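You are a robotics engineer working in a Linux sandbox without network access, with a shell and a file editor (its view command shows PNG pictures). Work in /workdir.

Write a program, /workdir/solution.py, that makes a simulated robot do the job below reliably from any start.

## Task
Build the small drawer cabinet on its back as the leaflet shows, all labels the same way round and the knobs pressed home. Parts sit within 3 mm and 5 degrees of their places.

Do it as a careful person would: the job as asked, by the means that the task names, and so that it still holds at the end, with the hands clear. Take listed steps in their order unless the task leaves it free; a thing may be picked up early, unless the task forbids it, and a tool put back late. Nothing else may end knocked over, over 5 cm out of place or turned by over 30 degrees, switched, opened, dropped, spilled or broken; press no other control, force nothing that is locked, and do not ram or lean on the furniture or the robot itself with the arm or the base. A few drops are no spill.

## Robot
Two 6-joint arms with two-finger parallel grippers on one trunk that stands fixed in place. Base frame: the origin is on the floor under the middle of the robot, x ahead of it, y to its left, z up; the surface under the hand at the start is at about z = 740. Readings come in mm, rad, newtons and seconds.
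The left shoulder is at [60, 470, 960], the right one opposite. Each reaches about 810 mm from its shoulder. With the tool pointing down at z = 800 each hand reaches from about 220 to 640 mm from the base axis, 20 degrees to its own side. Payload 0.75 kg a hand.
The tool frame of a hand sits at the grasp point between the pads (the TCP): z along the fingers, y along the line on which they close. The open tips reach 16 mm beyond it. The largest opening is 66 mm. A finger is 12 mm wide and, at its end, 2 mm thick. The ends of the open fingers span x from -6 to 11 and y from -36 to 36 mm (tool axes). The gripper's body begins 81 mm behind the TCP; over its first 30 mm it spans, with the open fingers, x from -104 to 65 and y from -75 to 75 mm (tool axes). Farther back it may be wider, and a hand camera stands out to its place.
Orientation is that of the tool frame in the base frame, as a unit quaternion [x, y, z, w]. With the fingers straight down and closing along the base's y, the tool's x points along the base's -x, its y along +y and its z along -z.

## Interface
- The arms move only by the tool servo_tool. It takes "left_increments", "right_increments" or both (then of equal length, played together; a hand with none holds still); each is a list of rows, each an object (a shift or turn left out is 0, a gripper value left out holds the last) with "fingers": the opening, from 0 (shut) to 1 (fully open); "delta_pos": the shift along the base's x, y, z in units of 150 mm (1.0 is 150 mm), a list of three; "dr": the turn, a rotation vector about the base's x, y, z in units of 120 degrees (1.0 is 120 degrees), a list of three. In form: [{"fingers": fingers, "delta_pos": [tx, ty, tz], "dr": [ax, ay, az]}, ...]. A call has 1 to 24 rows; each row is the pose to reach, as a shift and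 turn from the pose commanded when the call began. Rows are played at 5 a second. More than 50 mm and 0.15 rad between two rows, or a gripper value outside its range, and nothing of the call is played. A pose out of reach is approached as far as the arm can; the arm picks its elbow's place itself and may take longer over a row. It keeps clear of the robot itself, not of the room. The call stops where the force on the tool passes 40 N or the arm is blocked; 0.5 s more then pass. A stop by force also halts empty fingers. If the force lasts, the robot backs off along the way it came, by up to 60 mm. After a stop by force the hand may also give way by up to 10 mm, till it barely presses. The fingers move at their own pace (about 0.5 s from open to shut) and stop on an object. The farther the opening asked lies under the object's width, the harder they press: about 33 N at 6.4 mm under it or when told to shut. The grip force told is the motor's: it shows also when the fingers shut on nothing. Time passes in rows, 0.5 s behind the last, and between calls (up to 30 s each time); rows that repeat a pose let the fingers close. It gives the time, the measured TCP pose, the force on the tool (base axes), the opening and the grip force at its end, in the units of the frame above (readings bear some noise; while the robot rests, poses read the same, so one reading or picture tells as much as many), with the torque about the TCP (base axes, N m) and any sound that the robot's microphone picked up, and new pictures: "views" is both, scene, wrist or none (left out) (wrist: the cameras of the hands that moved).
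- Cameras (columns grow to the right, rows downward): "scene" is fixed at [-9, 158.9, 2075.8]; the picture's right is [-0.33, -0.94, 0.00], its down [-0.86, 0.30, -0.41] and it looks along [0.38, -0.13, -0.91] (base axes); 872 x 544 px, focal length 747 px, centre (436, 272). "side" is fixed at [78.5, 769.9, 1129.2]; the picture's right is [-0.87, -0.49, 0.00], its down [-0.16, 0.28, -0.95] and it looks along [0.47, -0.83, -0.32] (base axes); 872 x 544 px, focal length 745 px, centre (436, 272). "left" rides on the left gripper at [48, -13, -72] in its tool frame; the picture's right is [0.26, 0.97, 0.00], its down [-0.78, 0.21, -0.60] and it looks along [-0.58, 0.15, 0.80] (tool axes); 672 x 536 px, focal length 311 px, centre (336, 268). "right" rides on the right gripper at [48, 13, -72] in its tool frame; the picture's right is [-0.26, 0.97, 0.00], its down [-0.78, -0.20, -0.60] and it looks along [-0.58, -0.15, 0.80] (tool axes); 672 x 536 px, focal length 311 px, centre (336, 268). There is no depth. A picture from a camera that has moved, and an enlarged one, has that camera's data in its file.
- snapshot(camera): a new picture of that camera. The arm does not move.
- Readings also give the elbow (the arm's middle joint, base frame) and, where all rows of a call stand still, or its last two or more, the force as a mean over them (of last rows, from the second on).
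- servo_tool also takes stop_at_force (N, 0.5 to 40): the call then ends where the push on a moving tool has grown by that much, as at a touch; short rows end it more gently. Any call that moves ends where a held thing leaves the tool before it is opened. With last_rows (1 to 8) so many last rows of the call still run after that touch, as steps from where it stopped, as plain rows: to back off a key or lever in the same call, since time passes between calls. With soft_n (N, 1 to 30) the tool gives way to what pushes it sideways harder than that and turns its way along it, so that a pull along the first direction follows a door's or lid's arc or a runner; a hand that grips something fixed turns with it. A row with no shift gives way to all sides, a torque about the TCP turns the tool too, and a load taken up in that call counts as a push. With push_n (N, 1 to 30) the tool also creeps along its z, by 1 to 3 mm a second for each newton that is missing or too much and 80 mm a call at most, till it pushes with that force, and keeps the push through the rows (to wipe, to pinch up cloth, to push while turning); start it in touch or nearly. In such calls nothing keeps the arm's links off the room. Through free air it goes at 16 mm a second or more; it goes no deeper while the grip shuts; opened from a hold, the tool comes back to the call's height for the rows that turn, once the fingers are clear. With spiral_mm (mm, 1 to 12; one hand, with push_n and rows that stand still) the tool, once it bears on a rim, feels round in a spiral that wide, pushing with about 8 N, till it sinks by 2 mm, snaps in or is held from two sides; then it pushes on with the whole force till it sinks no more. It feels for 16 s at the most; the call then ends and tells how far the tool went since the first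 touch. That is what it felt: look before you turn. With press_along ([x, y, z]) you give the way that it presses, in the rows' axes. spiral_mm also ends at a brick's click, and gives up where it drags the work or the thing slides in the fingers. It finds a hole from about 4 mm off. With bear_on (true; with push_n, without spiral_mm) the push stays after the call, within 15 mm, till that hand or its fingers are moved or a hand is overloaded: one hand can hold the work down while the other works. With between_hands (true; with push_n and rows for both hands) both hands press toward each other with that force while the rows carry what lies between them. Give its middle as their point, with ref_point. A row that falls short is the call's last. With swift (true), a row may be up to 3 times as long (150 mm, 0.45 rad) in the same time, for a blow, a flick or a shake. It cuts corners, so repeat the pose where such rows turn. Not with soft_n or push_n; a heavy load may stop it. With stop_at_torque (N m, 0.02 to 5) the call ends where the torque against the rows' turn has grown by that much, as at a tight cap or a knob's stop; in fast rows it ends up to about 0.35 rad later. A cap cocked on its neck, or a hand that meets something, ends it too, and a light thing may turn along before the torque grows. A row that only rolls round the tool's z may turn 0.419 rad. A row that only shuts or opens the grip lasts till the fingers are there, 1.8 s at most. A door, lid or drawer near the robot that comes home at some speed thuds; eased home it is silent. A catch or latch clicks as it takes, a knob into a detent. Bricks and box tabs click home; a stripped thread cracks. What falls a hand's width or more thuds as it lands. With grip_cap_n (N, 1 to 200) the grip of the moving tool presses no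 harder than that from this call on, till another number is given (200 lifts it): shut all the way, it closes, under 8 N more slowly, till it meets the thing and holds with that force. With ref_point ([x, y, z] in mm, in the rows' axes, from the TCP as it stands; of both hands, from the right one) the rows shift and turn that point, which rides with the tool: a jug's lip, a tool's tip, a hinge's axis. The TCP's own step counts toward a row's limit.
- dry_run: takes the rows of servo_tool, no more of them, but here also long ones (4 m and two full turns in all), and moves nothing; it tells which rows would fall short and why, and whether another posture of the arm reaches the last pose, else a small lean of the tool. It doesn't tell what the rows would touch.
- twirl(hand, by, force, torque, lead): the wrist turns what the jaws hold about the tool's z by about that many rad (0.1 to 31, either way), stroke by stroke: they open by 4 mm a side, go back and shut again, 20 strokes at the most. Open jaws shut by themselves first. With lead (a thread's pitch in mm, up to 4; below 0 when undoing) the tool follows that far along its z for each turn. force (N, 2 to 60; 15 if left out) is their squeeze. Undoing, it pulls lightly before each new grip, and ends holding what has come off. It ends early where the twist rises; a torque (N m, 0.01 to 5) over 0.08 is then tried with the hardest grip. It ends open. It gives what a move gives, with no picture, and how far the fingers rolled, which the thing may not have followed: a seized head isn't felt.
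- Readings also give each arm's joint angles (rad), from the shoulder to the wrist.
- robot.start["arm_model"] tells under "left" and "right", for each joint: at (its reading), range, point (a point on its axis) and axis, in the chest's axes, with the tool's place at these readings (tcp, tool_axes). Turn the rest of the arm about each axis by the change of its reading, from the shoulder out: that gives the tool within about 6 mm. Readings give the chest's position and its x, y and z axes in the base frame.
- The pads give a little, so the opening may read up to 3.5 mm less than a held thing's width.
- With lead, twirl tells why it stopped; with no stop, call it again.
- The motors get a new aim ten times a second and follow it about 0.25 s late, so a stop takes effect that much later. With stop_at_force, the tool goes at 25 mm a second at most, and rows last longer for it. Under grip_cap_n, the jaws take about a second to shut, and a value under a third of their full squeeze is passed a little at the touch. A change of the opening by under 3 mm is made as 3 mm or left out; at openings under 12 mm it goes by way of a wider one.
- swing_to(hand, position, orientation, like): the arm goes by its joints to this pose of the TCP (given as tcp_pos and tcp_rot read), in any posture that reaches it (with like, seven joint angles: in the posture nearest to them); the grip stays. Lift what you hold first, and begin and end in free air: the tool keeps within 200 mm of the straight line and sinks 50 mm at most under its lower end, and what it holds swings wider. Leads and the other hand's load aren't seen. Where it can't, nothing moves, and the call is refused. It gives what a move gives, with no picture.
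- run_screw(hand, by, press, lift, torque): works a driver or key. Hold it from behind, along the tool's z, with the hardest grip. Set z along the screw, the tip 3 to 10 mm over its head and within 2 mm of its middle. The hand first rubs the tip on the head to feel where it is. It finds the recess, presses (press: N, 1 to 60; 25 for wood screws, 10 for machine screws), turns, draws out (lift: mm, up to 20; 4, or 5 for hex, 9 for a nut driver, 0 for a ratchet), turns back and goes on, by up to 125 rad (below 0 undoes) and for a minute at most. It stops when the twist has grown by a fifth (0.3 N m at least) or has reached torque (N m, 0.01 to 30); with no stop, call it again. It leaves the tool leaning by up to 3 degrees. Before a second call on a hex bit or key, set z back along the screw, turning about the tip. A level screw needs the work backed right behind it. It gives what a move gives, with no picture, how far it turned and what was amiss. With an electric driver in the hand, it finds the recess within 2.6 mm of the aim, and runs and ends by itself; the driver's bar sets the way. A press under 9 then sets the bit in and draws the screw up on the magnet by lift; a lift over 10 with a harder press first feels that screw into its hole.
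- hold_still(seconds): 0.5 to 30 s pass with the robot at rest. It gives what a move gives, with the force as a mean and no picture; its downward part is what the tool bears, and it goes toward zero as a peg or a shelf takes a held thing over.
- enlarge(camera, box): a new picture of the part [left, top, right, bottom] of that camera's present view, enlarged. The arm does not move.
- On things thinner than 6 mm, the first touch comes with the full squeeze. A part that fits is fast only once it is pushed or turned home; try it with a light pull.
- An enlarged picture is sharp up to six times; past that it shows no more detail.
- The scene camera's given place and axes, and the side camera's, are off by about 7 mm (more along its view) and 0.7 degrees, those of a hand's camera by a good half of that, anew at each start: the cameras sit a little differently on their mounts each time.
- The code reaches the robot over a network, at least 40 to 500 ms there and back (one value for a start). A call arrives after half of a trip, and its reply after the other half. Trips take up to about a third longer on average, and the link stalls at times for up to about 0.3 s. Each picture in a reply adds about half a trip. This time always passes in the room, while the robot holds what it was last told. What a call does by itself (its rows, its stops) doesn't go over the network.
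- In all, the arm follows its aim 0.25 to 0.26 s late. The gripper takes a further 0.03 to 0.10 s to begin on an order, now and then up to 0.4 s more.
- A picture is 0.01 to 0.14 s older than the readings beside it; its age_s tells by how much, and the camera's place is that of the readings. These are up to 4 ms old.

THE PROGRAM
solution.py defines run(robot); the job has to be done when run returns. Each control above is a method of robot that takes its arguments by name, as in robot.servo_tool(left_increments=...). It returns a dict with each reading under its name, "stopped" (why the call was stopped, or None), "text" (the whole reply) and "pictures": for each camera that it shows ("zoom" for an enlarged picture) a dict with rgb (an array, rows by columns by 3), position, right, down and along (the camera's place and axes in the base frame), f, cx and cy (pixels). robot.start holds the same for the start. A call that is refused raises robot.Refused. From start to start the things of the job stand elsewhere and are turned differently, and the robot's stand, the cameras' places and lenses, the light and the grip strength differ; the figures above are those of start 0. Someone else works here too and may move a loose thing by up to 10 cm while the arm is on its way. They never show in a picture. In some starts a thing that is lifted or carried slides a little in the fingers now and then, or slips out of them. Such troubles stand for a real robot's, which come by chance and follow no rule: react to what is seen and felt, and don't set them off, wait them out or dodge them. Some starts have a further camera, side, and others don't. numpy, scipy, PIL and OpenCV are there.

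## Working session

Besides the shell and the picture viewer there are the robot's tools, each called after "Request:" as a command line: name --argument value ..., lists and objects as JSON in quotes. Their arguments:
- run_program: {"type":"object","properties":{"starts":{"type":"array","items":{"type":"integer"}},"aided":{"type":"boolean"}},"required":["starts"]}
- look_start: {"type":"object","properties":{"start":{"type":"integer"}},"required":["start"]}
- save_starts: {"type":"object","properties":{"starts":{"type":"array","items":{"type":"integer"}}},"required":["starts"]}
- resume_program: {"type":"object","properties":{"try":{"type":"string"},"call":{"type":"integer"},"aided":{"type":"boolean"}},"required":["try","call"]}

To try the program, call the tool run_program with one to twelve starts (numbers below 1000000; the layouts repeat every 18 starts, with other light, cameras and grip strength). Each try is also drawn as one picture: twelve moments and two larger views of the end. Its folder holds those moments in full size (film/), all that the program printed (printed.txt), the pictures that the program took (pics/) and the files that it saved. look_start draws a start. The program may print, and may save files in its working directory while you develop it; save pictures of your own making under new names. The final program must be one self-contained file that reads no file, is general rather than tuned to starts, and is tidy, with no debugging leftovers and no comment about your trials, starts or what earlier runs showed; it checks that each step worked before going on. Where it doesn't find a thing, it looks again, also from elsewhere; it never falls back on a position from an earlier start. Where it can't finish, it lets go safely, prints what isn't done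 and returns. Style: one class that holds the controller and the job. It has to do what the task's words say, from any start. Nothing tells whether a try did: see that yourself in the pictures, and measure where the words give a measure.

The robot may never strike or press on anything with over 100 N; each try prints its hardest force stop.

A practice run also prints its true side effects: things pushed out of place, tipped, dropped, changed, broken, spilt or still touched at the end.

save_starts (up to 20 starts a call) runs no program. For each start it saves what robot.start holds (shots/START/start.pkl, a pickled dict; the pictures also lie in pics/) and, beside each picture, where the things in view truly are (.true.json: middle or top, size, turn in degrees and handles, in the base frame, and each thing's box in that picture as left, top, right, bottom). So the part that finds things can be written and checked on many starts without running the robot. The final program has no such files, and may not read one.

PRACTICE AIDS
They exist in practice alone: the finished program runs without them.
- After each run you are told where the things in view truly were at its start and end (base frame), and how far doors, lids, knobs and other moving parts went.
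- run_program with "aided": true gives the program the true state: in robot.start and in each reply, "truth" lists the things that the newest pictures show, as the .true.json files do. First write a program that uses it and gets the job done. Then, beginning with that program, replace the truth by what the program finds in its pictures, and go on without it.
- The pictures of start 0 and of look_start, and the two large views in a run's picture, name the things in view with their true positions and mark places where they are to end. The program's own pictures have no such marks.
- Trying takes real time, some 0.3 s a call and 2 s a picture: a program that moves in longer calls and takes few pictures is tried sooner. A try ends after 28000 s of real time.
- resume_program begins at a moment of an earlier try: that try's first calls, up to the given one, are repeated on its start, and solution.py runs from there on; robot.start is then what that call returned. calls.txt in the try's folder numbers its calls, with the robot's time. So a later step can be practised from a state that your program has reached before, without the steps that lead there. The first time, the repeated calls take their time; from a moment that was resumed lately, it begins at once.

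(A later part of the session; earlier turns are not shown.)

```bash
cd /workdir && cat p/c_arm.py p/d_see.py
```

```text
class CabinetBuilder:
    """The controller of both arms, and the job."""

    def __init__(self, robot):
        self.robot = robot
        self.random = np.random.default_rng(0)
        self.left, self.right = self.arms = [self.make_arm(name) for name in ("left", "right")]
        self.things = []
        self.room = np.concatenate([ROBOT_BODY, WALL, boxes((180, 1000, -900, 900, 700, TABLE))])
        self.unexplored = boxes((180, 1000, -900, 900, TABLE, TABLE + 125), (580, 1000, -900, 900, TABLE, 1100))
        self.board = self.rack = self.tray = self.table_edge = self.site = None
        self.done, self.snapped = [], False
        self.sightings, self.album = [], []
        self.read(robot.start)
        for arm in self.arms:
            picture = robot.start["pictures"][arm.name]
            arm.aim, arm.sent = arm.q, self.order(arm, arm.q)
            arm.mount = arm.told_mount = inv(arm.tool.local) @ self.camera_pose(picture)
            arm.lens, arm.frame = self.lens(picture), np.array(picture["rgb"].shape[1::-1])

    # ------------------------------------------------------------------------ frames

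    @staticmethod
    def node(local, parent=None, **more):
        return Record(local=local, parent=parent, **more)

    def world(self, node, view=None):
        """The node's pose in the base frame: now, or with the hands where they were in a view."""
        if node.parent is not None:
            return self.world(node.parent, view) @ node.local
        hand = next((arm.name for arm in self.arms if arm.tool is node), None)
        return view.hands[hand] if view and hand else node.local

    def attach(self, node, parent):
        T = self.world(node)
        node.local, node.parent = T if parent is None else inv(self.world(parent)) @ T, parent

    def rides_on(self, node, carrier):
        return node is not None and (node is carrier or self.rides_on(node.parent, carrier))

    def add_thing(self, name, shape, T):
        self.things.append(self.node(T, name=name, shape=shape, moves=0))
        return self.things[-1]

    def named(self, name):
        return next((t for t in self.things if t.name == name), None)

    # ------------------------------------------------------------------------ kinematics
    # Joint angles q are the true ones: the motors' readings plus the calibrated offsets.

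    def make_arm(self, name):
        model, chest = self.robot.start["arm_model"][name], np.array(self.robot.start["chest position"])
        angles, axes, points, limits = (np.array(model[k], float)[JOINTS] for k in ("at", "axis", "point", "range"))
        arm = Record(name=name, axes=axes / norm(axes)[:, None], points=points + chest, limits=limits,
                     offsets=np.zeros(6), base=np.eye(4), tool=self.node(np.eye(4)), held=None, grip=None,
                     sag=np.zeros(6), slack=np.zeros(6), in_step=False, fingers=FULL_OPENING, tips_sighting=None)
        links = self.links(arm, -angles)
        # With all angles at zero the arm stands straight up, every axis along one of the base's.
        arm.zero = links[5] @ pose(np.transpose(model["tool_axes"]), model["tcp"] + chest)
        arm.axes = np.round([L[:3, :3] @ a for L, a in zip(links, arm.axes)])
        arm.points = np.array([apply(L, p)[0] for L, p in zip(links, arm.points)])
        arm.points[:, 1], arm.points[3:, 0] = arm.points[0, 1], arm.points[2, 0]
        arm.zero = pose(np.round(arm.zero[:3, :3]), (*arm.points[5, :2], arm.zero[2, 3]))
        arm.shoulder = arm.points[1]
        arm.limbs = pose(place=arm.shoulder) @ boxes((-35, 45, -45, 45, 80, 320), (25, 95, -40, 40, 270, 610))
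        return arm

    @staticmethod
    def links(arm, q):
        T, links = np.eye(4), []
        for k in range(6):
            axes = spin(q[..., k, None] * arm.axes[k])
            T = T @ pose(axes, arm.points[k] - axes @ arm.points[k])
            links.append(T)
        return links

    def forward(self, arm, q):
        return self.links(arm, q)[5] @ arm.zero

    def inverse(self, arm, T):
        """The angles for a pose, elbow up and wrist bent down."""
        motion = T @ inv(arm.zero)
        upper, fore = arm.points[2] - arm.shoulder, arm.points[4] - arm.points[2]
        wrist = apply(motion, arm.points[4])[..., 0, :] - arm.shoulder
        a, b, lean = norm(upper), norm(fore), np.arctan2(upper[0], upper[2])
        bend = np.arccos(np.clip((norm(wrist) ** 2 - a * a - b * b) / (2 * a * b), -1, 1))
        q = np.zeros(T.shape[:-2] + (6,))
        q[..., 0] = arm.axes[0, 2] * np.arctan2(wrist[..., 1], wrist[..., 0])
        q[..., 1] = (np.arctan2(norm(wrist[..., :2]), wrist[..., 2]) - lean
                     - np.arctan2(b * np.sin(bend), a + b * np.cos(bend)))
        q[..., 2] = bend + lean - np.arctan2(fore[0], fore[2])
        basis = np.column_stack([arm.axes[3], arm.axes[4], np.cross(arm.axes[3], arm.axes[4])])
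        M = basis.T @ (inv(self.links(arm, q)[2]) @ motion)[..., :3, :3] @ basis
        q[..., 3] = np.arctan2(M[..., 1, 0], -M[..., 2, 0])
        q[..., 4] = np.arctan2(np.hypot(M[..., 1, 0], M[..., 2, 0]), M[..., 0, 0])
        q[..., 5] = np.arctan2(M[..., 0, 1], M[..., 0, 2]) * np.sign(arm.axes[3] @ arm.axes[5])
        return q

    def angles(self, arm, T):
        return self.inverse(arm, inv(arm.base) @ T)

    def tool_at(self, arm, q):
        return arm.base @ self.forward(arm, q)

    @staticmethod
    def ease(arm, q):
        """Above 0 where the arm can take up these angles; 1 where it has plenty of room."""
        q = q - arm.offsets
        low, high = arm.limits[:, 0] + 0.07, arm.limits[:, 1] - 0.07
        low[[0, 2, 3, 4]], high[[0, 2, 3]] = (-1.0, 0.52, -2.0, 0.2), (1.9, 2.6, 2.0)
        return np.minimum((np.minimum(q - low, high - q) / (0.3, 0.3, 0.5, 0.3, 0.3, 0.3)).min(-1), 1)

    def other(self, arm):
        return self.left if arm is self.right else self.right

    # ------------------------------------------------------------------------ keeping clear

    @staticmethod
    def hand_boxes(opening):
        finger = FINGER + np.array([0, 0, 1, 1, 0, 0]) * opening / 2
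        return np.concatenate([boxes(*finger, *finger * (1, 1, -1, -1, 1, 1)), PALM])

    def arm_boxes(self, arm, q, opening=None, load=None):
        links = self.links(arm, q)
        hand = self.hand_boxes(arm.opening if opening is None else opening)
        hand = hand if load is None else np.concatenate([hand, load])
        limbs = np.stack([links[1] @ arm.limbs[0], links[3] @ arm.limbs[1]], -3)
        return arm.base @ np.concatenate([(links[5] @ arm.zero)[..., None, :, :] @ hand, limbs], -3)

    def obstacles(self, arm=None, skip=()):
        some = [self.room, self.unexplored]
        some += [self.world(t) @ t.shape.hull for t in self.things
                 if not any(t is s for s in skip) and not (arm and t is arm.held)]
        if arm:
            some.append(self.arm_boxes(self.other(arm), self.other(arm).q))
        return np.concatenate(some)

    @staticmethod
    def load(arm):
        return arm.held.local @ arm.held.shape.hull if arm.held else None

    def clearance(self, arm, qs):
        return gap(self.arm_boxes(arm, qs, load=self.load(arm)), self.obstacles(arm))

    # ------------------------------------------------------------------------ moving

    def read(self, reply):
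        self.snapped |= "snap" in (reply.get("heard") or "")
        for arm in self.arms:
            told = pose(Rotation.from_quat(reply[arm.name + "_tcp_rot"]).as_matrix(), reply[arm.name + "_tcp_pos"])
            arm.q = self.inverse(arm, told) + arm.offsets
            arm.tool.local = self.tool_at(arm, arm.q)
            arm.opening = reply[arm.name + "_opening"]
        return reply

    def order(self, arm, q):
        """What to tell the motors so that they come to these angles, against sag and friction."""
        wrist = apply(self.links(arm, q)[2], arm.points[4])[0] - arm.shoulder
        load = np.array([1, norm(wrist[:2])])
        return q - arm.offsets + arm.sag + load @ SAG + load @ FRICTION * arm.slack

    def resync(self, arm):
        """Rows count from the commanded pose, which a stop changes; a swing sets it anew."""
        sent = self.order(arm, arm.q)
        T = self.forward(arm, sent)
        try:
            self.read(self.robot.swing_to(hand=arm.name, position=at(T).tolist(),
                                          orientation=Rotation.from_matrix(T[:3, :3]).as_quat().tolist(),
                                          like=np.insert(sent, 2, 0).tolist()))
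        except self.robot.Refused:
            return
        arm.sent, arm.aim, arm.in_step = sent, arm.q, True

    def play(self, arm, path, fingers=None, limit=45.0, **options):
        """Runs through these joint angles, leading each joint by its sag and friction, in rows of limited length."""
        rows = [arm.sent]
        for q in path:
            arm.slack = np.clip(arm.slack + (q - arm.aim) / 0.001, -1, 1)
            arm.aim = q
            sent = self.order(arm, q)
            step = untwist(inv(self.forward(arm, rows[-1])) @ self.forward(arm, sent))
            count = int(max(norm(step[:3]) / limit, norm(step[3:]) / 0.135)) + 1
            rows += list(np.linspace(rows[-1], sent, count + 1)[1:])
        rows = rows[1:]
        if fingers is not None:
            arm.fingers = float(np.clip(fingers, 0, FULL_OPENING))
        for chunk in np.array_split(np.array(rows), -(-len(rows) // 24)):
            origin, poses = self.forward(arm, arm.sent), self.forward(arm, chunk)
            shifts, turns = (at(poses) - at(origin)) / 150, unspin(poses[:, :3, :3] @ origin[:3, :3].T) / np.radians(120)
            increments = [dict(delta_pos=s.tolist(), dr=t.tolist(), fingers=arm.fingers / FULL_OPENING)
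                          for s, t in zip(shifts, turns)]
            reply = self.read(self.robot.servo_tool(**{arm.name + "_increments": increments}, **options))
            arm.sent = chunk[-1]
            if reply["stopped"]:
                arm.sent, arm.aim, arm.slack, arm.in_step = arm.q - arm.offsets, arm.q, np.zeros(6), False
                raise Setback(f"the {arm.name} arm was stopped: {reply['stopped']}")
        return reply

    def learn_sag(self, arm):
        """In free air, what the joints lag by beyond the model is further sag."""
        arm.sag = np.clip(arm.sag + 0.6 * (arm.sent - self.order(arm, arm.q)), -0.02, 0.02)
        arm.aim = arm.q

    def joint_steps(self, arm, stations, stride=32.0):
        path = []
        for a, b in zip(stations, stations[1:]):
            poses = self.forward(arm, np.linspace(a, b, 13))
            steps = untwist(inv(poses[:-1]) @ poses[1:])
            count = int(12 * max(norm(steps[:, :3]).max() / stride, norm(steps[:, 3:]).max() * 280 / stride)) + 1
            path += list(np.linspace(a, b, count + 1)[1:])

    def raised(self, arm, q, height):
        T = self.tool_at(arm, q)
        inward = (arm.shoulder - at(T)) * (1, 1, 0)
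        options = self.angles(arm, pose(place=height * (Z + np.outer((0.2, 0.6, 1.2), inward / norm(inward)))) @ T)
        return next((o for o in options if self.ease(arm, o) > 0), q)

    def route(self, arm, goal):
        """A clear way through joint space, or None."""
        ends = self.clearance(arm, np.array([arm.q, goal]))
        for attempt in range(60 if ends[1] > 0 else 0):
            height = (0, 25, 60, 110, 170)[attempt % 5]
            stations = [arm.q, self.raised(arm, arm.q, height), self.raised(arm, goal, height), goal]
            if attempt >= 5:
                via = (stations[1] + stations[2]) / 2 + self.random.normal(size=6) * (0.3, 0.25, 0.3, 0.2, 0.2, 0.5)
                if self.ease(arm, via) <= 0:
                    continue
                stations.insert(2, via)
            stations = stations if height else stations[:1] + stations[2:-2] + stations[-1:]
            dense = self.joint_steps(arm, stations, 12.0)
            # Little room at either end is put up with only near that end.
            rows = np.maximum(np.arange(len(dense)) - 6, 0)
            need = np.minimum(np.where(rows, max(ends[0], 2) + rows, ends[0]), ends[1] + rows[::-1])
            need = np.minimum(need - 2, 18 if attempt < 40 else 10)
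            if (self.clearance(arm, dense) >= need).all():
                return self.joint_steps(arm, stations)
        return None

    def travel(self, arm, goal, path=None):
        """Goes to these joint angles through free air."""
        if not arm.in_step:
            self.resync(arm)
        if path is None:
            self.make_way(arm, goal[None], 40)
            path = self.route(arm, goal)
        if path is None and not self.other(arm).held and self.park(self.other(arm)):
            path = self.route(arm, goal)
        if path is None:
            raise Setback(f"no clear way for the {arm.name} arm")
        path = list(path)
        if arm.held and len(path) > 2:
            path = [(2 * arm.q + path[0]) / 3] + path[:-1] + [(path[-2] + 2 * goal) / 3, goal]
        self.play(arm, path + [goal] * 2)
        self.learn_sag(arm)

    def rest_angles(self, arm):
        return self.angles(arm, flat(300, arm.shoulder[1] * 0.85, 1010, 0) @ turn(Y, 180))

    def park(self, arm):
        """Takes the arm to its own side, high above the table. Tells whether it had to move."""
        if not arm.in_step:
            self.resync(arm)
        goal = self.rest_angles(arm)
        path = self.route(arm, goal) if abs(goal - arm.q).max() > 0.1 else None
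        if path is not None:
            self.play(arm, path)
        return path is not None

    def make_way(self, arm, qs, distance):
        """Parks the other arm if it is empty and nearer than this to where the arm is going."""
        other = self.other(arm)
        if not other.held and gap(self.arm_boxes(arm, qs, load=self.load(arm)), self.arm_boxes(other, other.q)).min() < distance:
            self.park(other)

    def glide(self, arm, *stations, stride=8.0, free=True, **options):
        """Moves the tool along straight lines through these poses. In touch with something, give free=False."""
        poses = [self.tool_at(arm, arm.aim)]
        for T in stations:
            step = untwist(inv(poses[-1]) @ T)
            count = int(max(norm(step[:3]), 120 * norm(step[3:])) / stride) + 1
            poses += list(between(poses[-1], T, np.arange(1, count + 1) / count))
        path = self.angles(arm, np.array(poses[1:] + poses[-1:]))
        if self.ease(arm, path).min() < min(self.ease(arm, np.array([arm.q, arm.aim])).min() - 0.05, -0.15):
            raise Setback(f"out of the {arm.name} arm's reach")
        self.make_way(arm, path, 15)
        reply = self.play(arm, path, limit=1.3 * max(stride, 2), **options)
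        if free:
            self.learn_sag(arm)
        return reply

    def loaded(self, arm, poses, points, forces):
        """What to aim at so that the soft arm, held at these poses, presses with these forces at these points."""
        q = self.angles(arm, poses)
        torques = [(L[..., :3, :3] @ axis * np.cross(points - apply(L, point)[..., 0, :], forces)).sum(-1)
                   for L, axis, point in zip(arm.base @ np.array(self.links(arm, q)), arm.axes, arm.points)]
        return self.tool_at(arm, q + np.stack(torques, -1) / STIFFNESS)

    def settle(self, arm, T, points=np.zeros((1, 3)), tolerance=0.8, height=1.5):
        """In free air, corrects the tool's pose until these points of its frame are where T puts them."""
        for k in range(6):
            error = apply(arm.tool.local, points) - apply(T, points)
            if norm(error[:, :2]).max() < tolerance + 0.1 * k and abs(error[:, 2]).max() < height:
                return
            if k > 1 and norm(error).max() > 4:
                arm.sag = np.zeros(6)
                raise Setback(f"something is in the {arm.name} hand's way")
            self.glide(arm, T)

    def set_fingers(self, arm, opening, **options):
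        return self.play(arm, [arm.aim] * 3, fingers=opening, **options)

    # ------------------------------------------------------------------------ pictures

    @staticmethod
    def camera_pose(picture):
        axes = np.column_stack([picture["right"], picture["down"], picture["along"]])
        return pose(spin(unspin(axes)), picture["position"])

    @staticmethod
    def lens(picture):
        return np.array([[picture["f"], 0, picture["cx"] - 0.5], [0, picture["f"], picture["cy"] - 0.5], [0, 0, 1]])

    @staticmethod
    def project(lens, camera, points):
        rays = apply(inv(camera), points) @ lens.T
        return rays[..., :2] / np.maximum(rays[..., 2:], 1.0)

    def shoot(self, arm, points=None):
        """A view from the arm's camera, enlarged around these points if any are given."""
        share = 1.0
        if points is not None:
            pixels = np.clip(self.project(arm.lens, arm.tool.local @ arm.mount, points), 0, arm.frame)
            share = max(((np.ptp(pixels, axis=0) + 30) / arm.frame).max(), 0.25)
        if share < 0.85:
            size = arm.frame * share
            corner = np.clip((pixels.min(0) + pixels.max(0) - size) / 2, 0, arm.frame - size)
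            box = np.r_[corner, corner + size].astype(int).tolist()
            picture = self.robot.enlarge(camera=arm.name, box=box)["pictures"]["zoom"]
        else:
            picture = self.robot.snapshot(camera=arm.name)["pictures"][arm.name]
        told = self.inverse(arm, self.camera_pose(picture) @ inv(arm.told_mount))
        arm.q = told + arm.offsets
        arm.tool.local = self.tool_at(arm, arm.q)
        lens = self.lens(picture)
        zoom = lens[0, 0] / arm.lens[0, 0]
        rgb = np.asarray(picture["rgb"], np.uint8)
        arms = [np.delete(self.arm_boxes(arm, arm.q), -4, 0), self.arm_boxes(self.other(arm), self.other(arm).q)]
        return self.node(arm.tool.local @ arm.mount, arm=arm, rgb=rgb, lens=lens, zoom=zoom, told=told,
                         hands={a.name: a.tool.local for a in self.arms},
                         smooth=cv2.GaussianBlur(rgb.astype(np.float32), (0, 0), 0.7),
                         screens=grown(np.concatenate(arms), 1.0))

    def look(self, arm, points, azimuths=range(0, 360, 30), elevations=(55, 70, 85), distances=(220, 280),
             cost=None, share=0.8):
        """Takes the hand's camera to where it sees most of these points, and returns its view."""
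        centre = (points.min(0) + points.max(0)) / 2
        azimuth, elevation, distance, roll = grid(azimuths, elevations, distances, range(0, 360, 20))
        cameras = (flat(*centre, azimuth) @ turn(Y, 90 - elevation) @ shift(z=distance)
                   @ turn(X, 180) @ turn(Z, roll) @ turn(X, -19))
        qs = self.angles(arm, cameras @ inv(arm.mount))
        pixels = self.project(arm.lens, cameras, points)
        framed = ((pixels > 12) & (pixels < arm.frame - 12)).all(-1)
        costs = (abs(qs - arm.q) * (1, 1, 1, 0.5, 0.5, 0.25)).sum(1) if cost is None else cost(qs, cameras)
        costs = costs + 3 * (1 - framed.mean(1)) - 0.5 * self.ease(arm, qs)
        options = np.nonzero((self.ease(arm, qs) > 0.05) & (framed.mean(1) >= share))[0]
        options = options[np.argsort(costs[options])][:1500]
        solid = [self.world(t) @ t.shape.solid for t in self.things]
        solid.append(self.arm_boxes(self.other(arm), self.other(arm).q))
        ranked = []
        for some in np.array_split(options, len(options) // 50 + 1):
            if len(ranked) >= 25 or not len(some):
                break
            for k in some[self.clearance(arm, qs[some]) > 20]:
                screens = np.concatenate(solid + [np.delete(self.arm_boxes(arm, qs[k]), -4, 0)])
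                seen = (framed[k] & ~hidden(at(cameras[k]), points, screens)).mean()
                if seen >= share:
                    ranked.append((costs[k] - 3 * seen, k))
        for _, k in sorted(ranked)[:3]:
            path = self.route(arm, qs[k])
            if path is not None:
                self.travel(arm, qs[k], path)
                return self.shoot(arm)
        return None

    # ------------------------------------------------------------------------ fitting edges

    def edge_samples(self, view, thing, screens, width):
        """Searches the picture across each visible bit of the thing's edges."""
        camera, shape, T = self.world(view), thing.shape, self.world(thing, view)
        points = apply(T, shape.points)
        pixels = self.project(view.lens, camera, points)
        keep = np.nonzero(((pixels > 3) & (pixels < np.array(view.rgb.shape[1::-1]) - 4)).all(1))[0]
        keep = keep[~hidden(at(camera), points[keep], screens)]
        if not len(keep):
            return None
        points, pixels = points[keep], pixels[keep]
        along, bright = (self.project(view.lens, camera, points + 0.1 * d[keep] @ T[:3, :3].T) - pixels
                         for d in (shape.along, shape.bright))
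        along /= norm(along)[:, None] + 1e-12
        across = along[:, ::-1] * (1, -1)
        sign = np.sign((bright * across).sum(1))[:, None]
        steps = np.arange(-width - 1, width + 2)
        profile = 0
        for aside in (-1.5, 0, 1.5):
            line = (pixels[:, None] + steps[:, None] * across[:, None] + aside * along[:, None]).astype(np.float32)
            profile = profile + cv2.remap(view.smooth, line, None, cv2.INTER_LINEAR, borderMode=cv2.BORDER_REPLICATE)
        slope = (profile[:, 2:] - profile[:, :-2]) / 6
        slope = np.where(sign != 0, np.maximum(slope.mean(2) * sign, 0), np.sqrt((slope ** 2).mean(2)))
        before, after = np.roll(slope, 1, 1), np.roll(slope, -1, 1)
        peak = (slope >= before) & (slope > after) & (slope > 2.5)
        peak[:, [0, -1]] = False
        place = steps[1:-1] + peak * 0.5 * (before - after) / np.minimum(before - 2 * slope + after, -1e-6)
        index = np.arange(2 * width + 1)
        lower = np.maximum.accumulate(np.where(peak, index, -999), 1)
        upper = np.minimum.accumulate(np.where(peak, index, 999)[:, ::-1], 1)[:, ::-1]
        nearest = np.clip(np.where(index - lower <= upper - index, lower, upper), 0, 2 * width)
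        local = apply(inv(camera), points)
        pull = np.c_[across, -(across * local[:, :2]).sum(1) / local[:, 2]] * view.lens[0, 0] / local[:, 2:]
        return Record(view=view, thing=thing, index=keep, points=points, pull=pull @ camera[:3, :3].T,
                      place=np.take_along_axis(place, nearest, 1),
                      weight=np.take_along_axis(peak * slope / (slope + 10), nearest, 1))

    def fit(self, views, things, free, rounds=NEAR, hiding=None):
        """Moves the free nodes, given with their freedoms, until the things' edges match the views.

        Leaves in each thing the share of its visible edges that match, and returns the information matrix.
        """
        priors = [node.local for node, _ in free]
        sigma = np.concatenate([s for _, s in free])
        stiffness = np.diag(sigma ** -2.0)
        everything = {id(t): t for t in [*(self.things if hiding is None else hiding), *things]}.values()
        for thing in things:
            thing.match, thing.shown = 0.0, 0
        for width, guesses, spread, tolerances in rounds:
            found = []
            for view in views:
                screens = np.concatenate([self.world(t, view) @ t.shape.solid for t in everything] + [view.screens])
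                found += [s for s in (self.edge_samples(view, t, screens, width) for t in things) if s]
            if not found:
                return stiffness
            J = np.vstack([np.hstack([
                (self.rides_on(s.thing, node) - self.rides_on(s.view, node))
                * np.hstack([s.pull @ T[:3, :3], np.cross(s.points - at(T), s.pull) @ T[:3, :3]])
                for node, T in ((n, self.world(n, s.view)) for n, _ in free)]) for s in found])
            place, weight = np.vstack([s.place for s in found]), np.vstack([s.weight for s in found])
            prior = np.concatenate([untwist(inv(node.local) @ p) for (node, _), p in zip(free, priors)])
            x = self.random.normal(size=(guesses, len(sigma))) * sigma * spread * (np.arange(guesses) > 0)[:, None]
            for tolerance in tolerances + (None,):
                moved = x @ J.T
                cell = np.arange(len(J)), np.clip(np.rint(moved).astype(int) + width, 0, 2 * width)
                miss, strength = place[cell] - moved, weight[cell]
                if tolerance:
                    w = strength * np.maximum(0, 1 - (miss / tolerance) ** 2) ** 2 / (tolerance ** 2 / 4 + 0.25)
                    information = np.array([(J.T * row) @ J for row in w]) + stiffness
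                    x = x + np.linalg.solve(information, ((w * miss) @ J + (prior - x) @ stiffness)[..., None])[..., 0]
            agreement = strength * np.maximum(0, 1 - (miss / tolerances[-1]) ** 2)
            best = (agreement.sum(1) - 0.5 * (((x - prior) / sigma) ** 2).sum(1)).argmax()
            for (node, _), six in zip(free, x[best].reshape(-1, 6)):
                node.local = node.local @ twist(six)
        owners = np.concatenate([[id(s.thing)] * len(s.points) for s in found])
        for thing in things:
            hits = agreement[best][owners == id(thing)] > 0.1
            thing.match, thing.shown = hits.sum() / max(len(hits), 1), len(hits)
        return information[best]

    # ------------------------------------------------------------------------ searching

    def veiled(self, view, image, screens):
        """The image with what these boxes cover marked as unknown."""
        height, width = image.shape[:2]
        v, u = grid(np.arange(0, height, 4) + 1.5, np.arange(0, width, 4) + 1.5)
        camera = self.world(view)
        far = apply(camera, 900 * np.c_[u, v, np.ones(len(u))] @ np.linalg.inv(view.lens).T)
        mask = hidden(at(camera), far, screens).reshape(-(-height // 4), -1).repeat(4, 0).repeat(4, 1)
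        mask = cv2.dilate(mask[:height, :width].astype(np.uint8), np.ones((5, 5), np.uint8))
        return np.where(mask, np.nan, image).astype(np.float32)

    def brightness(self, view, blur):
        red = cv2.GaussianBlur(view.smooth[..., 0], (0, 0), blur * view.zoom)
        return self.veiled(view, 2.5 * np.log(red + 10), view.screens)

    @staticmethod
    def hues(view):
        red, green, blue = np.log(np.moveaxis(view.smooth, -1, 0) + 5)
        return np.dstack([red - green, blue - green, green])

    def tinted(self, views, name, things=(), blur=1.0):
        """For each view, where it shows this colour (0 to 1). What the robot or these things cover is unknown."""
        images = []
        for view in views:
            hues = self.hues(view) - view.arm.table_hue
            inside = [(np.minimum(hues - bounds[::2], bounds[1::2] - hues) / (0.06, 0.06, 0.15)).min(-1)
                      for bounds in np.array(TINTS[name], np.float32)]
            image = cv2.GaussianBlur(np.clip(np.max(inside, 0) + 0.5, 0, 1), (0, 0), blur)
            covers = [self.world(t, view) @ t.shape.hull for t in things]
            images.append(self.veiled(view, image, np.concatenate([view.screens] + covers)))
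        return images

    def share(self, views, images, points):
        """For each point, the images' mean value, drawn toward zero where few views show it."""
        values = np.array([self.lookup(v, image, pose(place=points), np.zeros(3)[None])[:, 0] for v, image in zip(views, images)])
        return np.nansum(values, 0) / (np.isfinite(values).sum(0) + 0.5)

    def lookup(self, view, image, poses, points):
        """The image's values where the points of each pose appear."""
        cameras = (view.lens @ (inv(self.world(view)) @ poses)[:, :3]).astype(np.float32)
        rays = (cameras.reshape(-1, 4) @ np.c_[points, np.ones(len(points))].T.astype(np.float32))
        rays = rays.reshape(len(poses), 3, -1)
        depth = np.maximum(rays[:, 2], 1)
        return cv2.remap(image, rays[:, 0] / depth, rays[:, 1] / depth, cv2.INTER_NEAREST, borderValue=np.nan)

    def contrast(self, views, images, poses, pairs):
        """For each pose, how much brighter the first point of each pair is than the second (-1 to 1)."""
        total = np.zeros(len(poses))
        for view, image in zip(views, images):
            for k in range(0, len(poses), 8000):
                values = self.lookup(view, image, poses[k:k + 8000], pairs.reshape(-1, 3))
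                total[k:k + 8000] += np.nansum(np.clip(values[:, ::2] - values[:, 1::2], -1, 1), 1)
        return total / len(pairs) / len(views)

    def climb(self, score, T, sigma, rounds=7, count=200):
        """Improves a pose by random steps that shrink."""
        for k in range(rounds):
            steps = self.random.normal(size=(count, 6)) * sigma * 0.7 ** k
            steps[0] = 0
            values = score(T @ twist(steps))
            T = T @ twist(steps[values.argmax()])
        return T, values.max()

    def peaks(self, score, poses, sigma, wanted, **options):
        """The best few distinct poses, improved, with their scores, best first."""
        values, found = score(poses), []
        for _ in range(wanted):
            best = poses[values.argmax()]
            values[(norm(at(poses) - at(best)) < 25) & (norm((poses - best)[:, :3, 0]) < 0.4)] = -np.inf
            found.append(self.climb(score, best, sigma, **options))
        return sorted(found, key=lambda f: -f[1])
```

```bash
cd /workdir && cat p/g_job.py devkit.py
```

```text
    # ------------------------------------------------------------------------ the survey

    def survey(self):
        """Finds everything on the table. What was not looked at stays out of bounds."""
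        rack_views, views = [], []
        for y in 230, 160, 300, 230:
            self.look_round(self.left, [(470, y)] * 3, rack_views, (100, 150, 90))
            if self.find_rack(rack_views[-4:]):
                break
        else:
            raise Setback("the rack of panels is not to be found")
        self.look_round(self.right, TRAY_SIDE, views)
        for spots in [(600, -150), (600, -50), (600, 50)], [(680, -100), (680, 0), (680, 100)], []:
            leaflet = self.find_leaflet(self.album + rack_views + views)
            if leaflet.match > 0.7 and leaflet.shown > 300:
                self.add_thing("leaflet", LEAFLET, leaflet.local)
                self.unexplored = self.unexplored[:1]
                break
            self.look_round(self.right, spots, views)
        self.find_drawers(views)
        tray = self.find_tray(self.album + views)
        if tray.match < 0.6:
            raise Setback("the tray is not to be found")
        self.tray = self.add_thing("tray", TRAY, tray.local)
        self.table_edge = self.find_table_edge(self.album + views)
        self.find_knobs(views)
        self.unexplored, self.album = boxes((at(self.rack.local)[0] + 130, 1000, 200, 900, TABLE, TABLE + 125)), []

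    def loose(self, *kinds):
        return [t for t in self.things if t.shape.kind in kinds and t.parent is None]

    def forget(self, things):
        self.things = [t for t in self.things if not any(t is gone for gone in things)]

    def find_drawers(self, views):
        """Finds the drawers that are not in the cabinet, adding views where these leave doubt."""
        self.forget(self.loose("drawer"))
        for colour, shape, _, _ in sorted(DRAWERS, key=lambda row: ("blue", "red", "green", "yellow", "wide").index(row[0])):
            if self.named(colour + " drawer"):
                continue
            for spots in (), WHOLE_TABLE[:3], WHOLE_TABLE[3:], None:
                trial = self.find_drawer(shape, colour, views, LOOSE_AREA)
                if trial and trial.match > 0.75 and trial.score > 150 and trial.lead > 30:
                    self.add_thing(colour + " drawer", shape, trial.local)
                    break
                if spots is None:
                    print(f"The {colour} drawer is not to be found.")
                    break
                self.look_round(self.right, ([apply(trial.local, 44 * Z)[0, :2]] * 2 if trial else []) + list(spots), views)

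    def find_knobs(self, views):
        """Finds the knobs that are not in the cabinet. One that seems to lie about gets a look from near."""
        self.forget(self.loose("knob"))
        for T in self.find_standing_knobs(views):
            self.add_thing("knob", KNOB, T)
        missing = len(HOLES) - sum(t.shape is KNOB for t in self.things)
        for T in self.find_lying_knobs(views, LOOSE_AREA)[:missing + 3] if missing > 0 else []:
            view = self.look(self.right, corners(KNOB, T, 1.5) + 8 * Z, elevations=(65, 75, 88),
                             distances=(170, 210, 260), cost=lambda qs, cameras: 0.01 * norm(at(cameras) - at(T) - 150 * Z))
            knob = self.node(T, shape=KNOB)
            if view and self.refit(view, knob) and knob.match > 0.72:
                self.add_thing("knob", KNOB, knob.local)
                missing -= 1
                if not missing:
                    break

    def survey_loose(self):
        """Looks anew for the drawers and knobs, which may have been moved."""
        kept, self.unexplored = self.unexplored, boxes((180, 1000, -900, 900, TABLE, TABLE + 125))
        try:
            views = self.look_round(self.right, TRAY_SIDE, [])
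            self.find_drawers(views)
            self.find_knobs(views)
        finally:
            self.unexplored = kept

    # ------------------------------------------------------------------------ making room

    def free_spots(self, thing, rests, reserved):
        """Poses in which the thing can rest on the table or on the tray, clear of everything else."""
        x, y, angle = grid(np.arange(self.table_edge + 25, 660, 20), np.arange(-555, 0, 15), range(0, 360, 30))
        poses = (flat(x, y, self.floor(np.c_[x, y, 0 * x]), angle)[:, None] @ rests).reshape(-1, 4, 4)
        hulls = poses @ thing.shape.hull
        rims, bearing = apply(grown(hulls, 8), CUBE), apply(grown(hulls, 12), CUBE * 0.6)
        level = (self.floor(bearing.reshape(-1, 3)).reshape(-1, 8) > TABLE).all(1)
        level |= gap(hulls[:, None], self.tray.local @ TRAY.hull) > 15
        others = np.concatenate([ROBOT_BODY, WALL, self.obstacles(skip=[thing, self.tray])[len(self.room):], reserved])
        room = gap(hulls[:, None], others)
        usable = level & (room > (22 if np.ptp(rims[0, :, 2]) > 80 else 10)) & (rims[..., 0].min(1) > self.table_edge + 5)
        return poses[usable], (norm(at(poses)[:, :2] - (430, -300)) / 400 - room / 60)[usable]

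    def set_down(self, arm, T):
        self.bring(arm, shift(z=10) @ T)
        self.carry(arm, shift(z=-0.5) @ T, stride=2, free=False)
        thing = arm.held
        self.let_go(arm)
        thing.local = T

    def resting_ways(self, thing):
        """Ways for a drawer or knob to rest, best first, each with the grips that take it on from there."""
        if thing.shape is KNOB:
            return [(KNOB_LYING, LYING_KNOB_GRIPS)]
        place = next(cell for cell in CELLS if cell.name == thing.name)
        tools = self.site @ np.array([way.poses for way in place.ways])[:, None] @ place.grips.poses[:, None]
        fitting = self.ease(self.right, self.angles(self.right, tools)).min(-1).max(0) > 0.25
        front, wall, *_ = drawer_carrying_grips(thing.shape)
        on_side = shift(z=23.5) @ turn(X, 90) @ shift(z=-44)
        on_end = shift(z=thing.shape.size[0] / 2) @ turn(Y, np.array([90, -90])) @ shift(z=-44)
        slanted = [chosen(grips, abs(grips.poses[:, 2, 2] + 0.7) < 0.1) for grips in (wall, front)]
        return [(np.eye(4), chosen(place.grips, fitting & (place.grips.cost < 0.25))), (on_side, slanted[0]),
                (on_end, slanted[1]), (on_side, chosen(wall, wall.cost < 0.15))]

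    def plan_laying(self, thing, reserved=np.zeros((0, 4, 4))):
        """A grip for moving a drawer or knob to a free spot from which it can be taken on to its place, or None."""
        families = KNOB_CARRYING_GRIPS if thing.shape is KNOB else drawer_carrying_grips(thing.shape)
        options = [(arm, grips) for arm in self.arms for grips in families if self.access(arm, thing, grips)[0].max() > 0]
        for rests, next_grips in self.resting_ways(thing) if options else []:
            spots, costs = self.free_spots(thing, rests, reserved)
            if not len(spots) or not len(next_grips.poses):
                continue
            ease, room = np.concatenate([self.access(self.right, thing, next_grips, some, self.loose("drawer"))
                                         for some in np.array_split(spots, len(spots) // 300 + 1)], 1)
            prospect = np.where(ease > 0.15, 2 * np.minimum(ease, 0.6) + 0.1 * room - next_grips.cost, -np.inf).max(1)
            good = prospect > -np.inf
            spots, costs = spots[good], (costs - prospect + 0.3 * self.random.random(len(costs)))[good]
            ways = shift(z=np.array([25, 0])) @ spots[:, None]
            plan = self.best_of(self.plan_grip(arm, thing, grips, ways, costs) for arm, grips in options)
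            if plan:
                plan.spot = spots[plan.way]
                return plan
        return None

    def lay_anew(self, plan):
        self.take(plan)
        self.lift(plan.arm, 40)
        if plan.thing.shape is not KNOB:
            self.fit_held([self.shoot(plan.arm)], plan.thing)
        self.set_down(plan.arm, plan.spot)

    def fixtures(self):
        return np.concatenate([ROBOT_BODY] + [t.local @ t.shape.hull for t in self.loose("rack", "tray", "leaflet")])

    def drag_way(self, site):
        """Poses along which the board slides to the site without meeting anything fixed, or None."""
        start = self.board.local @ turn(Z, 180 * (site[:3, 0] @ self.board.local[:3, 0] < 0))
        needed = min(gap(start @ BOARD.hull[None], self.fixtures())[0] - 1, 8)
        for attempt in range(300):
            via = between(start, site, self.random.uniform(0.2, 0.8))
            via = via @ flat(*self.random.normal(size=2) * min(attempt, 60), 0, self.random.normal() * min(attempt / 3, 25))
            way = np.concatenate([between(start, via, np.arange(6) / 6), between(via, site, np.arange(7) / 6)])
            if gap(way[:, None] @ BOARD.hull, self.fixtures()).min() >= needed and at(way)[:, 0].min() > self.table_edge + 55:
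                return way @ inv(start) @ self.board.local
        return None

    def choose_site(self):
        """Where on the table the left arm reaches all of the carcass best, and the right arm all the cells."""
        x, y, angle = grid(range(310, 460, 12), range(-130, 80, 12), range(0, 360, 10))
        sites = np.concatenate([self.board.local @ turn(Z, np.array([0, 180])), flat(x, y, TABLE, angle)])
        overhang = self.table_edge - corners(BOARD, sites)[..., 0].min(1)
        usable = (gap(sites[:, None] @ BOARD.hull, self.fixtures()) > 14) & (overhang < 45) & (at(sites)[:, 0] > self.table_edge + 65)
        sites, merits = sites[usable], []
        for arm, places in (self.left, CARCASS), (self.right, CELLS):
            for place in places:
                some, start = place.grips.few, 1
                if arm is self.left:
                    gone = self.loose("side") if place.shape is not SIDE else ()
                    start = np.max([self.access(arm, t, place.grips, gone=gone)[0][some] for t in self.candidates(place)], 0)
                tools = np.array([way.poses[[0, 5, -2]] for way in place.ways])[:, None] @ place.grips.poses[some, None]
                ease = np.minimum(start, [self.ease(arm, self.angles(arm, site @ tools)).min(-1) for site in sites])
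                merits.append((2 * np.minimum(ease, 0.6) + 3 * np.minimum(ease, 0.1) - place.grips.cost[some]).max((1, 2)))
        turned = abs(wrap(heading(sites[:, :3, 0]) - heading(self.board.local[:3, 0]), 180))
        merit = (np.min(merits, 0) + np.mean(merits, 0) - turned / 300 - np.maximum(overhang[usable], 0) / 150
                 + 0.15 * sites[:, 0, 1])
        return next((site for site in sites[np.argsort(-merit)[:40]] if self.drag_way(site) is not None), self.board.local)

    def locate_board(self):
        points = apply(self.board.local @ shift(z=1 if len(self.cabinet()) == 1 else 90), BOARD.points[::8])
        for arm in self.right, self.left, self.right:
            view = self.look(arm, points, elevations=(60, 75, 88), distances=(260, 320), share=0.6,
                             cost=lambda qs, cameras: 0.3 * abs(qs - arm.q).sum(1) + self.random.random(len(qs)))
            last = flat(*at(self.board.local)[:2], TABLE, heading(self.board.local[:3, 0]))
            for T in [last] + self.search_board(view) if view else []:
                self.board.local = T @ turn(Z, 180 * (T[:3, 0] @ last[:3, 0] < 0))
                try:
                    return self.find_cabinet(view)
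                except Setback:
                    self.board.local = last
        raise Setback("the board is not to be found")

    def drag_board(self, way):
        """Pinches the board's rim beside a groove and slides it along the way, or as much of it as one grip allows."""
        for count in 13, 9, 6, 4:
            plan = self.best_of(self.plan_grip(arm, self.board, BOARD_GRIPS, [way[:count]]) for arm in self.arms)
            if plan:
                break
        else:
            raise Setback("no way to take hold of the board")
        arm = plan.arm
        self.take(plan)
        height = shift(z=at(self.world(self.board))[2] - TABLE)
        self.carry(arm, *height @ way[1:count], stride=4, free=False)
        for _ in range(2):
            lag = (at(way[count - 1]) - at(self.world(self.board))) * (1, 1, 0)
            self.glide(arm, pose(place=np.clip(lag, -15, 15)) @ self.tool_at(arm, arm.aim), stride=3, free=False)
        self.glide(arm, arm.tool.local, free=False)
        self.let_go(arm)
        arm.fingers = FULL_OPENING
        self.locate_board()

    def place_board(self):
        """Takes one step toward having the board at its site. Tells whether it is there."""
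        if self.site is None:
            self.site = self.choose_site()
        if self.site[:3, 0] @ self.board.local[:3, 0] < 0:
            self.board.local = self.board.local @ turn(Z, 180)
        there = norm(corners(BOARD, self.site) - corners(BOARD, self.board.local)).max() < 13
        way = self.board.local[None] if there else self.drag_way(self.site)
        if way is None:
            self.site = None
            raise Setback("no way to slide the board")
        swept = (way[:, None] @ BOARD.hull)[:, 0]
        in_the_way = [t for t in self.loose("drawer", "knob") if not (t.shape is KNOB and t.local[2, 2] > 0.99)
                      and gap(t.local @ t.shape.hull[None], swept)[0] < (3 if there else 10)]
        plan = next(filter(None, (self.plan_laying(thing, swept) for thing in in_the_way)), None)
        if plan:
            self.lay_anew(plan)
        elif not there:
            self.drag_board(way)
            if in_the_way:
                self.survey_loose()
        return there and not plan

    # ------------------------------------------------------------------------ the job

    def candidates(self, place):
        return [t for t in self.loose(place.shape.kind) if t.name == place.name]

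    def plan_mounting(self, place):
        ways = self.board.local @ np.array([way.poses for way in place.ways])
        plans = []
        for thing in self.candidates(place):
            grips = LYING_KNOB_GRIPS if thing.shape is KNOB and thing.local[2, 2] < 0.99 else place.grips
            if grips is not LYING_KNOB_GRIPS or gap(thing.local @ KNOB.hull[None], self.tray.local @ TRAY.hull)[0] > 3 or at(thing.local)[2] > TABLE + TRAY_TOP:
                plans += [self.plan_grip(arm, thing, grips, ways, place.costs) for arm in self.arms]
        plan = self.best_of(plans)
        if plan:
            plan.place = place
        return plan

    def mount_one(self, places):
        """Takes one step toward filling these places. Tells whether all are filled."""
        places = [place for place in places if not any(place is done for done in self.done)]
        if not places:
            return True
        plan = next((arm.grip for arm in self.arms if arm.held), None)
        if plan is None:
            # A panel with little choice gets the first pick from the rack; a drawer that is easy makes room.
            plans = [plan for plan in map(self.plan_mounting, places[:1] if places[0].shape is KNOB else places) if plan]
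            plan = (max if places[0].shape.kind == "drawer" else min)(plans, key=lambda plan: plan.merit, default=None)
            if (plan is None or plan.ease < 0.2) and places[0].shape.kind in ("drawer", "knob"):
                things = [thing for place in places for thing in self.candidates(place) if thing.moves < 4]
                detour = next(filter(None, map(self.plan_laying, sorted(things, key=lambda t: t.moves))), None)
                if detour:
                    detour.thing.moves += 1
                    self.lay_anew(detour)
                    return False
            if plan is None:
                raise Setback(f"no {places[0].name} can be taken up")
            self.take(plan)
            self.lift(plan.arm, 60)
        self.insert(plan.arm, plan.place, plan.place.ways[plan.way])
        self.done.append(plan.place)
        return False

    def recover(self):
        """Gets the hands into free air, and looks anew at whatever may have moved."""
        for arm in self.arms:
            if not arm.in_step:
                self.resync(arm)
            if arm.held and not (self.grips_it(arm) and hasattr(arm.grip, "place")):
                self.let_go(arm)
            elif arm.held:
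                self.lift(arm, 100, stride=4, free=False)
            elif self.clearance(arm, arm.q[None])[0] < 20:
                self.set_fingers(arm, max(arm.opening, arm.grip.opening if arm.grip else 0))
                self.draw_back(arm, free=False)
            arm.fingers = 0 if arm.held else FULL_OPENING
        if not any(arm.held for arm in self.arms):
            self.locate_board()
            self.survey_loose()

    def persist(self, step, *arguments):
        """Repeats a step until it tells that it is through; after a setback it looks again and goes on."""
        setbacks, troubled = 0, False
        for _ in range(40):
            try:
                if troubled:
                    self.recover()
                troubled = False
                if step(*arguments):
                    return
            except Setback as setback:
                print(f"Setback: {setback}.")
                setbacks, troubled = setbacks + 1, True
                if setbacks > 5:
                    raise
        raise Setback("the work does not get on")

    def build(self):
        try:
            self.calibrate()
            self.survey()
            self.persist(self.place_board)
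            for places in CARCASS[:2], CARCASS[2:4], CARCASS[4:5], CARCASS[5:6], CARCASS[6:], CELLS, HOLES:
                self.persist(self.mount_one, places)
        except Setback as setback:
            print(f"Stopped: {setback}.")
        for arm in self.arms:
            self.park(arm)


# ============================================================================ DEV ONLY
import pickle, time, os, traceback, glob
np.set_printoptions(precision=2, suppress=True, linewidth=200)
LOGFILE = None
def note(*a):
    if LOGFILE:
        with open(LOGFILE, 'a') as f: print(*a, file=f)
    else: print(*a, flush=True)
class Spy:
    def __init__(s, robot, n=0):
        s.r, s.start, s.Refused, s.n, s.log, s.truth, s.clock = robot, robot.start, robot.Refused, n, [], {}, 0
        s.note(robot.start)
    def note(s, r):
        s.clock = r.get('clock', s.clock)
        if r.get('truth'): s.truth = r['truth']
    def __getattr__(s, name):
        def call(**kw):
            try: r = getattr(s.r, name)(**kw)
            except s.Refused as e: note(f'[{s.n}] REFUSED', name, str(e)[:200]); s.log.append(dict(n=s.n, name=name, refused=str(e), pics={})); raise
            s.n += 1; s.note(r)
            s.log.append(dict(n=s.n, name=name, r={k: v for k, v in r.items() if k not in ('pictures', 'arm_model')},
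                              pics={c: {k: v for k, v in p.items() if k != 'rgb'} for c, p in r.get('pictures', {}).items()}))
            if r.get('stopped'): note(f'[{s.n}] STOPPED', r['stopped'])
            for line in r['text'].split('\n'):
                if line.strip() and line.split(':')[0] not in r and 'picture' not in line and 'truth' not in line and not r.get('stopped'): note(f'[{s.n}] text:', line[:200])
            return r
        return call
def strip(v):
    d = dict(vars(v)); d.pop('smooth', None); d['rgb'] = cv2.imencode('.png', d['rgb'])[1]; d['local'] = d['local'] if d['parent'] is None else d['parent'].local @ d['local']; d['parent'] = None; return d
def unstrip(d):
    v = Record(**d); v.rgb = cv2.imdecode(d['rgb'], 1); v.smooth = cv2.GaussianBlur(v.rgb.astype(np.float32), (0, 0), 0.7); return v
def montage(name, ims, nc=2, sc=1.0):
    ims = [cv2.resize(i, None, fx=sc, fy=sc, interpolation=cv2.INTER_AREA) if sc != 1 else i for i in ims]
    h = max(i.shape[0] for i in ims); w = max(i.shape[1] for i in ims); W = np.zeros((h * ((len(ims) + nc - 1) // nc), w * nc, 3), np.uint8)
    for k, i in enumerate(ims): W[(k // nc) * h:(k // nc) * h + i.shape[0], (k % nc) * w:(k % nc) * w + i.shape[1]] = i
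    cv2.imwrite(name, W[..., ::-1])
SHAPES = {k: v for k, v in list(globals().items()) if isinstance(v, Record) and hasattr(v, 'hull')}
class Pk(pickle.Pickler):
    def persistent_id(s, o):
        for k, v in SHAPES.items():
            if o is v: return ('shape', k)
        for k, v in enumerate(PLACES):
            if o is v: return ('place', k)
    def reducer_override(s, o):
        return NotImplemented
class Upk(pickle.Unpickler):
    def persistent_load(s, p): return (SHAPES if p[0] == 'shape' else PLACES)[p[1]]
class Dev(CabinetBuilder):
    def say(s, *a): note(f'[{s.robot.n} t={s.robot.clock:.0f}]', *a)
    def play(s, arm, path, *a, **k):
        q0=arm.q; r=CabinetBuilder.play(s, arm, path, *a, **k)
        if s.robot.log: s.robot.log[-1]['m']=dict(arm=arm.name,sent=arm.sent,read=arm.q-arm.offsets,q0=q0-arm.offsets,slack=arm.slack,aim=arm.aim-arm.offsets,held=bool(arm.held))
        return r
    def checkpoint(s, name, **extra):
        d = {k: v for k, v in vars(s).items() if k != 'robot'}; d['_n'] = s.robot.n; d['_x'] = extra; d['_truth'] = s.robot.truth
        with open(f'ck_{name}.pkl', 'wb') as f: Pk(f).dump(d)
    @classmethod
    def restore(cls, path, robot=None):
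        s = cls.__new__(cls); s.__dict__.update(Upk(open(path, 'rb')).load())
        s.robot = Spy(robot, s._n) if robot else Record(n=0, clock=0)
        if not (abs(s.room - WALL).max((1, 2)) < 1).any(): s.room = np.concatenate([s.room, WALL])
        for t in s.things: t.moves = getattr(t, "moves", 0)
        return s
    def draw(s, view, things=None, scale=1, screens=False):
        im = cv2.resize(view.rgb, None, fx=scale, fy=scale, interpolation=cv2.INTER_CUBIC)
        things = s.things if things is None else things
        solid = np.concatenate([s.world(t, view) @ t.shape.solid for t in list(s.things) + list(things)] + [view.screens])
        for t in things:
            e = s.edge_samples(view, t, solid, 3)
            if e:
                ok = (abs(e.place[:, 3]) < 1.3) & (e.weight[:, 3] > 0)
                for p, o in zip(s.project(view.lens, s.world(view), e.points), ok):
                    cv2.circle(im, tuple(int(((c + .5) * scale - .5) * 16) for c in p), 14, (255, 0, 255) if o else (0, 255, 255), -1, cv2.LINE_AA, 4)
        if screens:
            for box in apply(inv(s.world(view)) @ view.screens, CUBE):
                if box[:, 2].min() > 3:
                    p = box @ view.lens.T; cv2.polylines(im, [cv2.convexHull((p[:, :2] / p[:, 2:] * scale).astype(np.int32))], True, (255, 128, 0), 1)
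        return im
D6 = np.array([1, 1, 1, 57.3, 57.3, 57.3])
def six(A, B): return (untwist(inv(A) @ B) * D6).round(1)
class Full(Dev):
    """The job with a log line for each step and a checkpoint before each."""
    HOOK = None
    def ck(s, name):
        if not s.HOOK: s.checkpoint(f'{s.robot.n:04d}'); s.say('CK', name)
    def calibrate(s):
        if not s.sightings: Dev.calibrate(s); s.say('calibrated', len(s.sightings), [a.tips_sighting is not None for a in s.arms], at(s.board.local).round(), heading(s.board.local[:3, 0]).round()); s.ck('cal')
    def survey(s):
        if not s.tray: Dev.survey(s); s.tell()
    def survey_loose(s): Dev.survey_loose(s); s.tell()
    def tell(s): s.say('loose:', *[f"{t.name[:3]}({t.local[0,3]:.0f},{t.local[1,3]:.0f},{t.local[2,2]:.1f})" for t in s.loose('drawer', 'knob')])
    def place_board(s):
        if s.done: return True
        s.ck('board'); r = Dev.place_board(s); s.say('board', r, at(s.board.local).round(), heading(s.board.local[:3, 0]).round(), 'site', at(s.site).round(), heading(s.site[:3, 0]).round()); return r
    def mount_one(s, places):
        if not all(any(p is q for q in s.done) for p in places) and not any(a.held for a in s.arms): s.ck(f'{len(s.done)} done')
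        return Dev.mount_one(s, places)
    def take(s, g):
        T = s.world(g.thing); s.say('take', g.thing.name, g.arm.name, f'merit {g.merit:.1f} lean {np.degrees(np.arccos(np.clip(-(T @ g.pose)[2, 2], -1, 1))):.0f}', at(T).round(), 'for', at(g.place.ways[g.way].home).round() if hasattr(g, 'place') else '-')
        try: Dev.take(s, g)
        finally: s.say('  taken: open', g.arm.opening, 'moved', six(T, s.world(g.thing)))
    def refit(s, view, t):
        T = t.local; r = Dev.refit(s, view, t); s.say('  refit', t.shape.kind, r, round(t.match, 2), six(T, t.local)); return r
    def set_down(s, arm, T): s.say('set down', at(T).round(), T[:3, 2]); Dev.set_down(s, arm, T)
    def watch(s, arm, *a):
        b, t = s.board.local, arm.held.local; r = Dev.watch(s, arm, *a)
        s.say('  watch: board', six(b, s.board.local), 'held', six(t, arm.held.local), round(arm.held.match, 2), arm.held.shown); return r
    def lead_in(s, arm, place, way, board):
        r = Dev.lead_in(s, arm, place, way, board); s.say('  lead_in', r, six(board @ way.home, s.world(arm.held))); return r
    def latch_in(s, arm, way, board):
        r = Dev.latch_in(s, arm, way, board); s.say('  latch_in', r, six(board @ way.home, s.world(arm.held))); return r
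    def misplacement(s, views, t):
        r = Dev.misplacement(s, views, t); s.say('  misplaced', round(r, 1), round(t.match, 2), t.shown, six(t.home, t.local)); return r
    def press_home(s, arm, point):
        r = Dev.press_home(s, arm, point); s.say('  press', s.snapped); return r
    def recover(s): s.ck('RECOVER'); Dev.recover(s)
PLACES = CARCASS + CELLS + HOLES
class Replay:
    """Plays the replies of an earlier try back."""
    class Refused(Exception): pass
    def __init__(s, folder, n):
        log = pickle.load(open(folder + '/log.pkl', 'rb')); files = sorted(glob.glob(folder + '/pics/*.png'), key=lambda f: int(os.path.basename(f).split('_')[0]))
        for e in log[::-1]:
            for c in list(e['pics'])[::-1]: e['pics'][c]['file'] = files.pop()
        s.log, s.start = [e for e in log if e['n'] > n or e['n'] == n and 'refused' in e], {}
    def __getattr__(s, name):
        def call(**kw):
            if not s.log: raise EOFError
            e = s.log.pop(0); assert e['name'] == name, (e['n'], e['name'], name)
            if 'refused' in e: raise s.Refused(e['refused'])
            return dict(e['r'], pictures={c: dict(p, rgb=cv2.imread(p['file'])[..., ::-1].copy()) for c, p in e['pics'].items()})
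        return call
def replay(folder, n, cls=None):
    d = (cls or Full).restore(f'{folder}/ck_{n:04d}.pkl', Replay(folder, n)); d.HOOK = True; return d
def run(robot):
    global LOGFILE
    LOGFILE = 'log.txt'
    d = Full.restore(RESUME, robot) if RESUME else Full(Spy(robot))
    try: experiment(d)
    except Exception: traceback.print_exc(limit=-3); d.say('FAILED'); d.checkpoint('fail')
    print('done', len(d.done), 'of 17; calls', d.robot.n, 'cpu', round(time.process_time()))
    pickle.dump(d.robot.log, open('log.pkl', 'wb'))
RESUME = None
```

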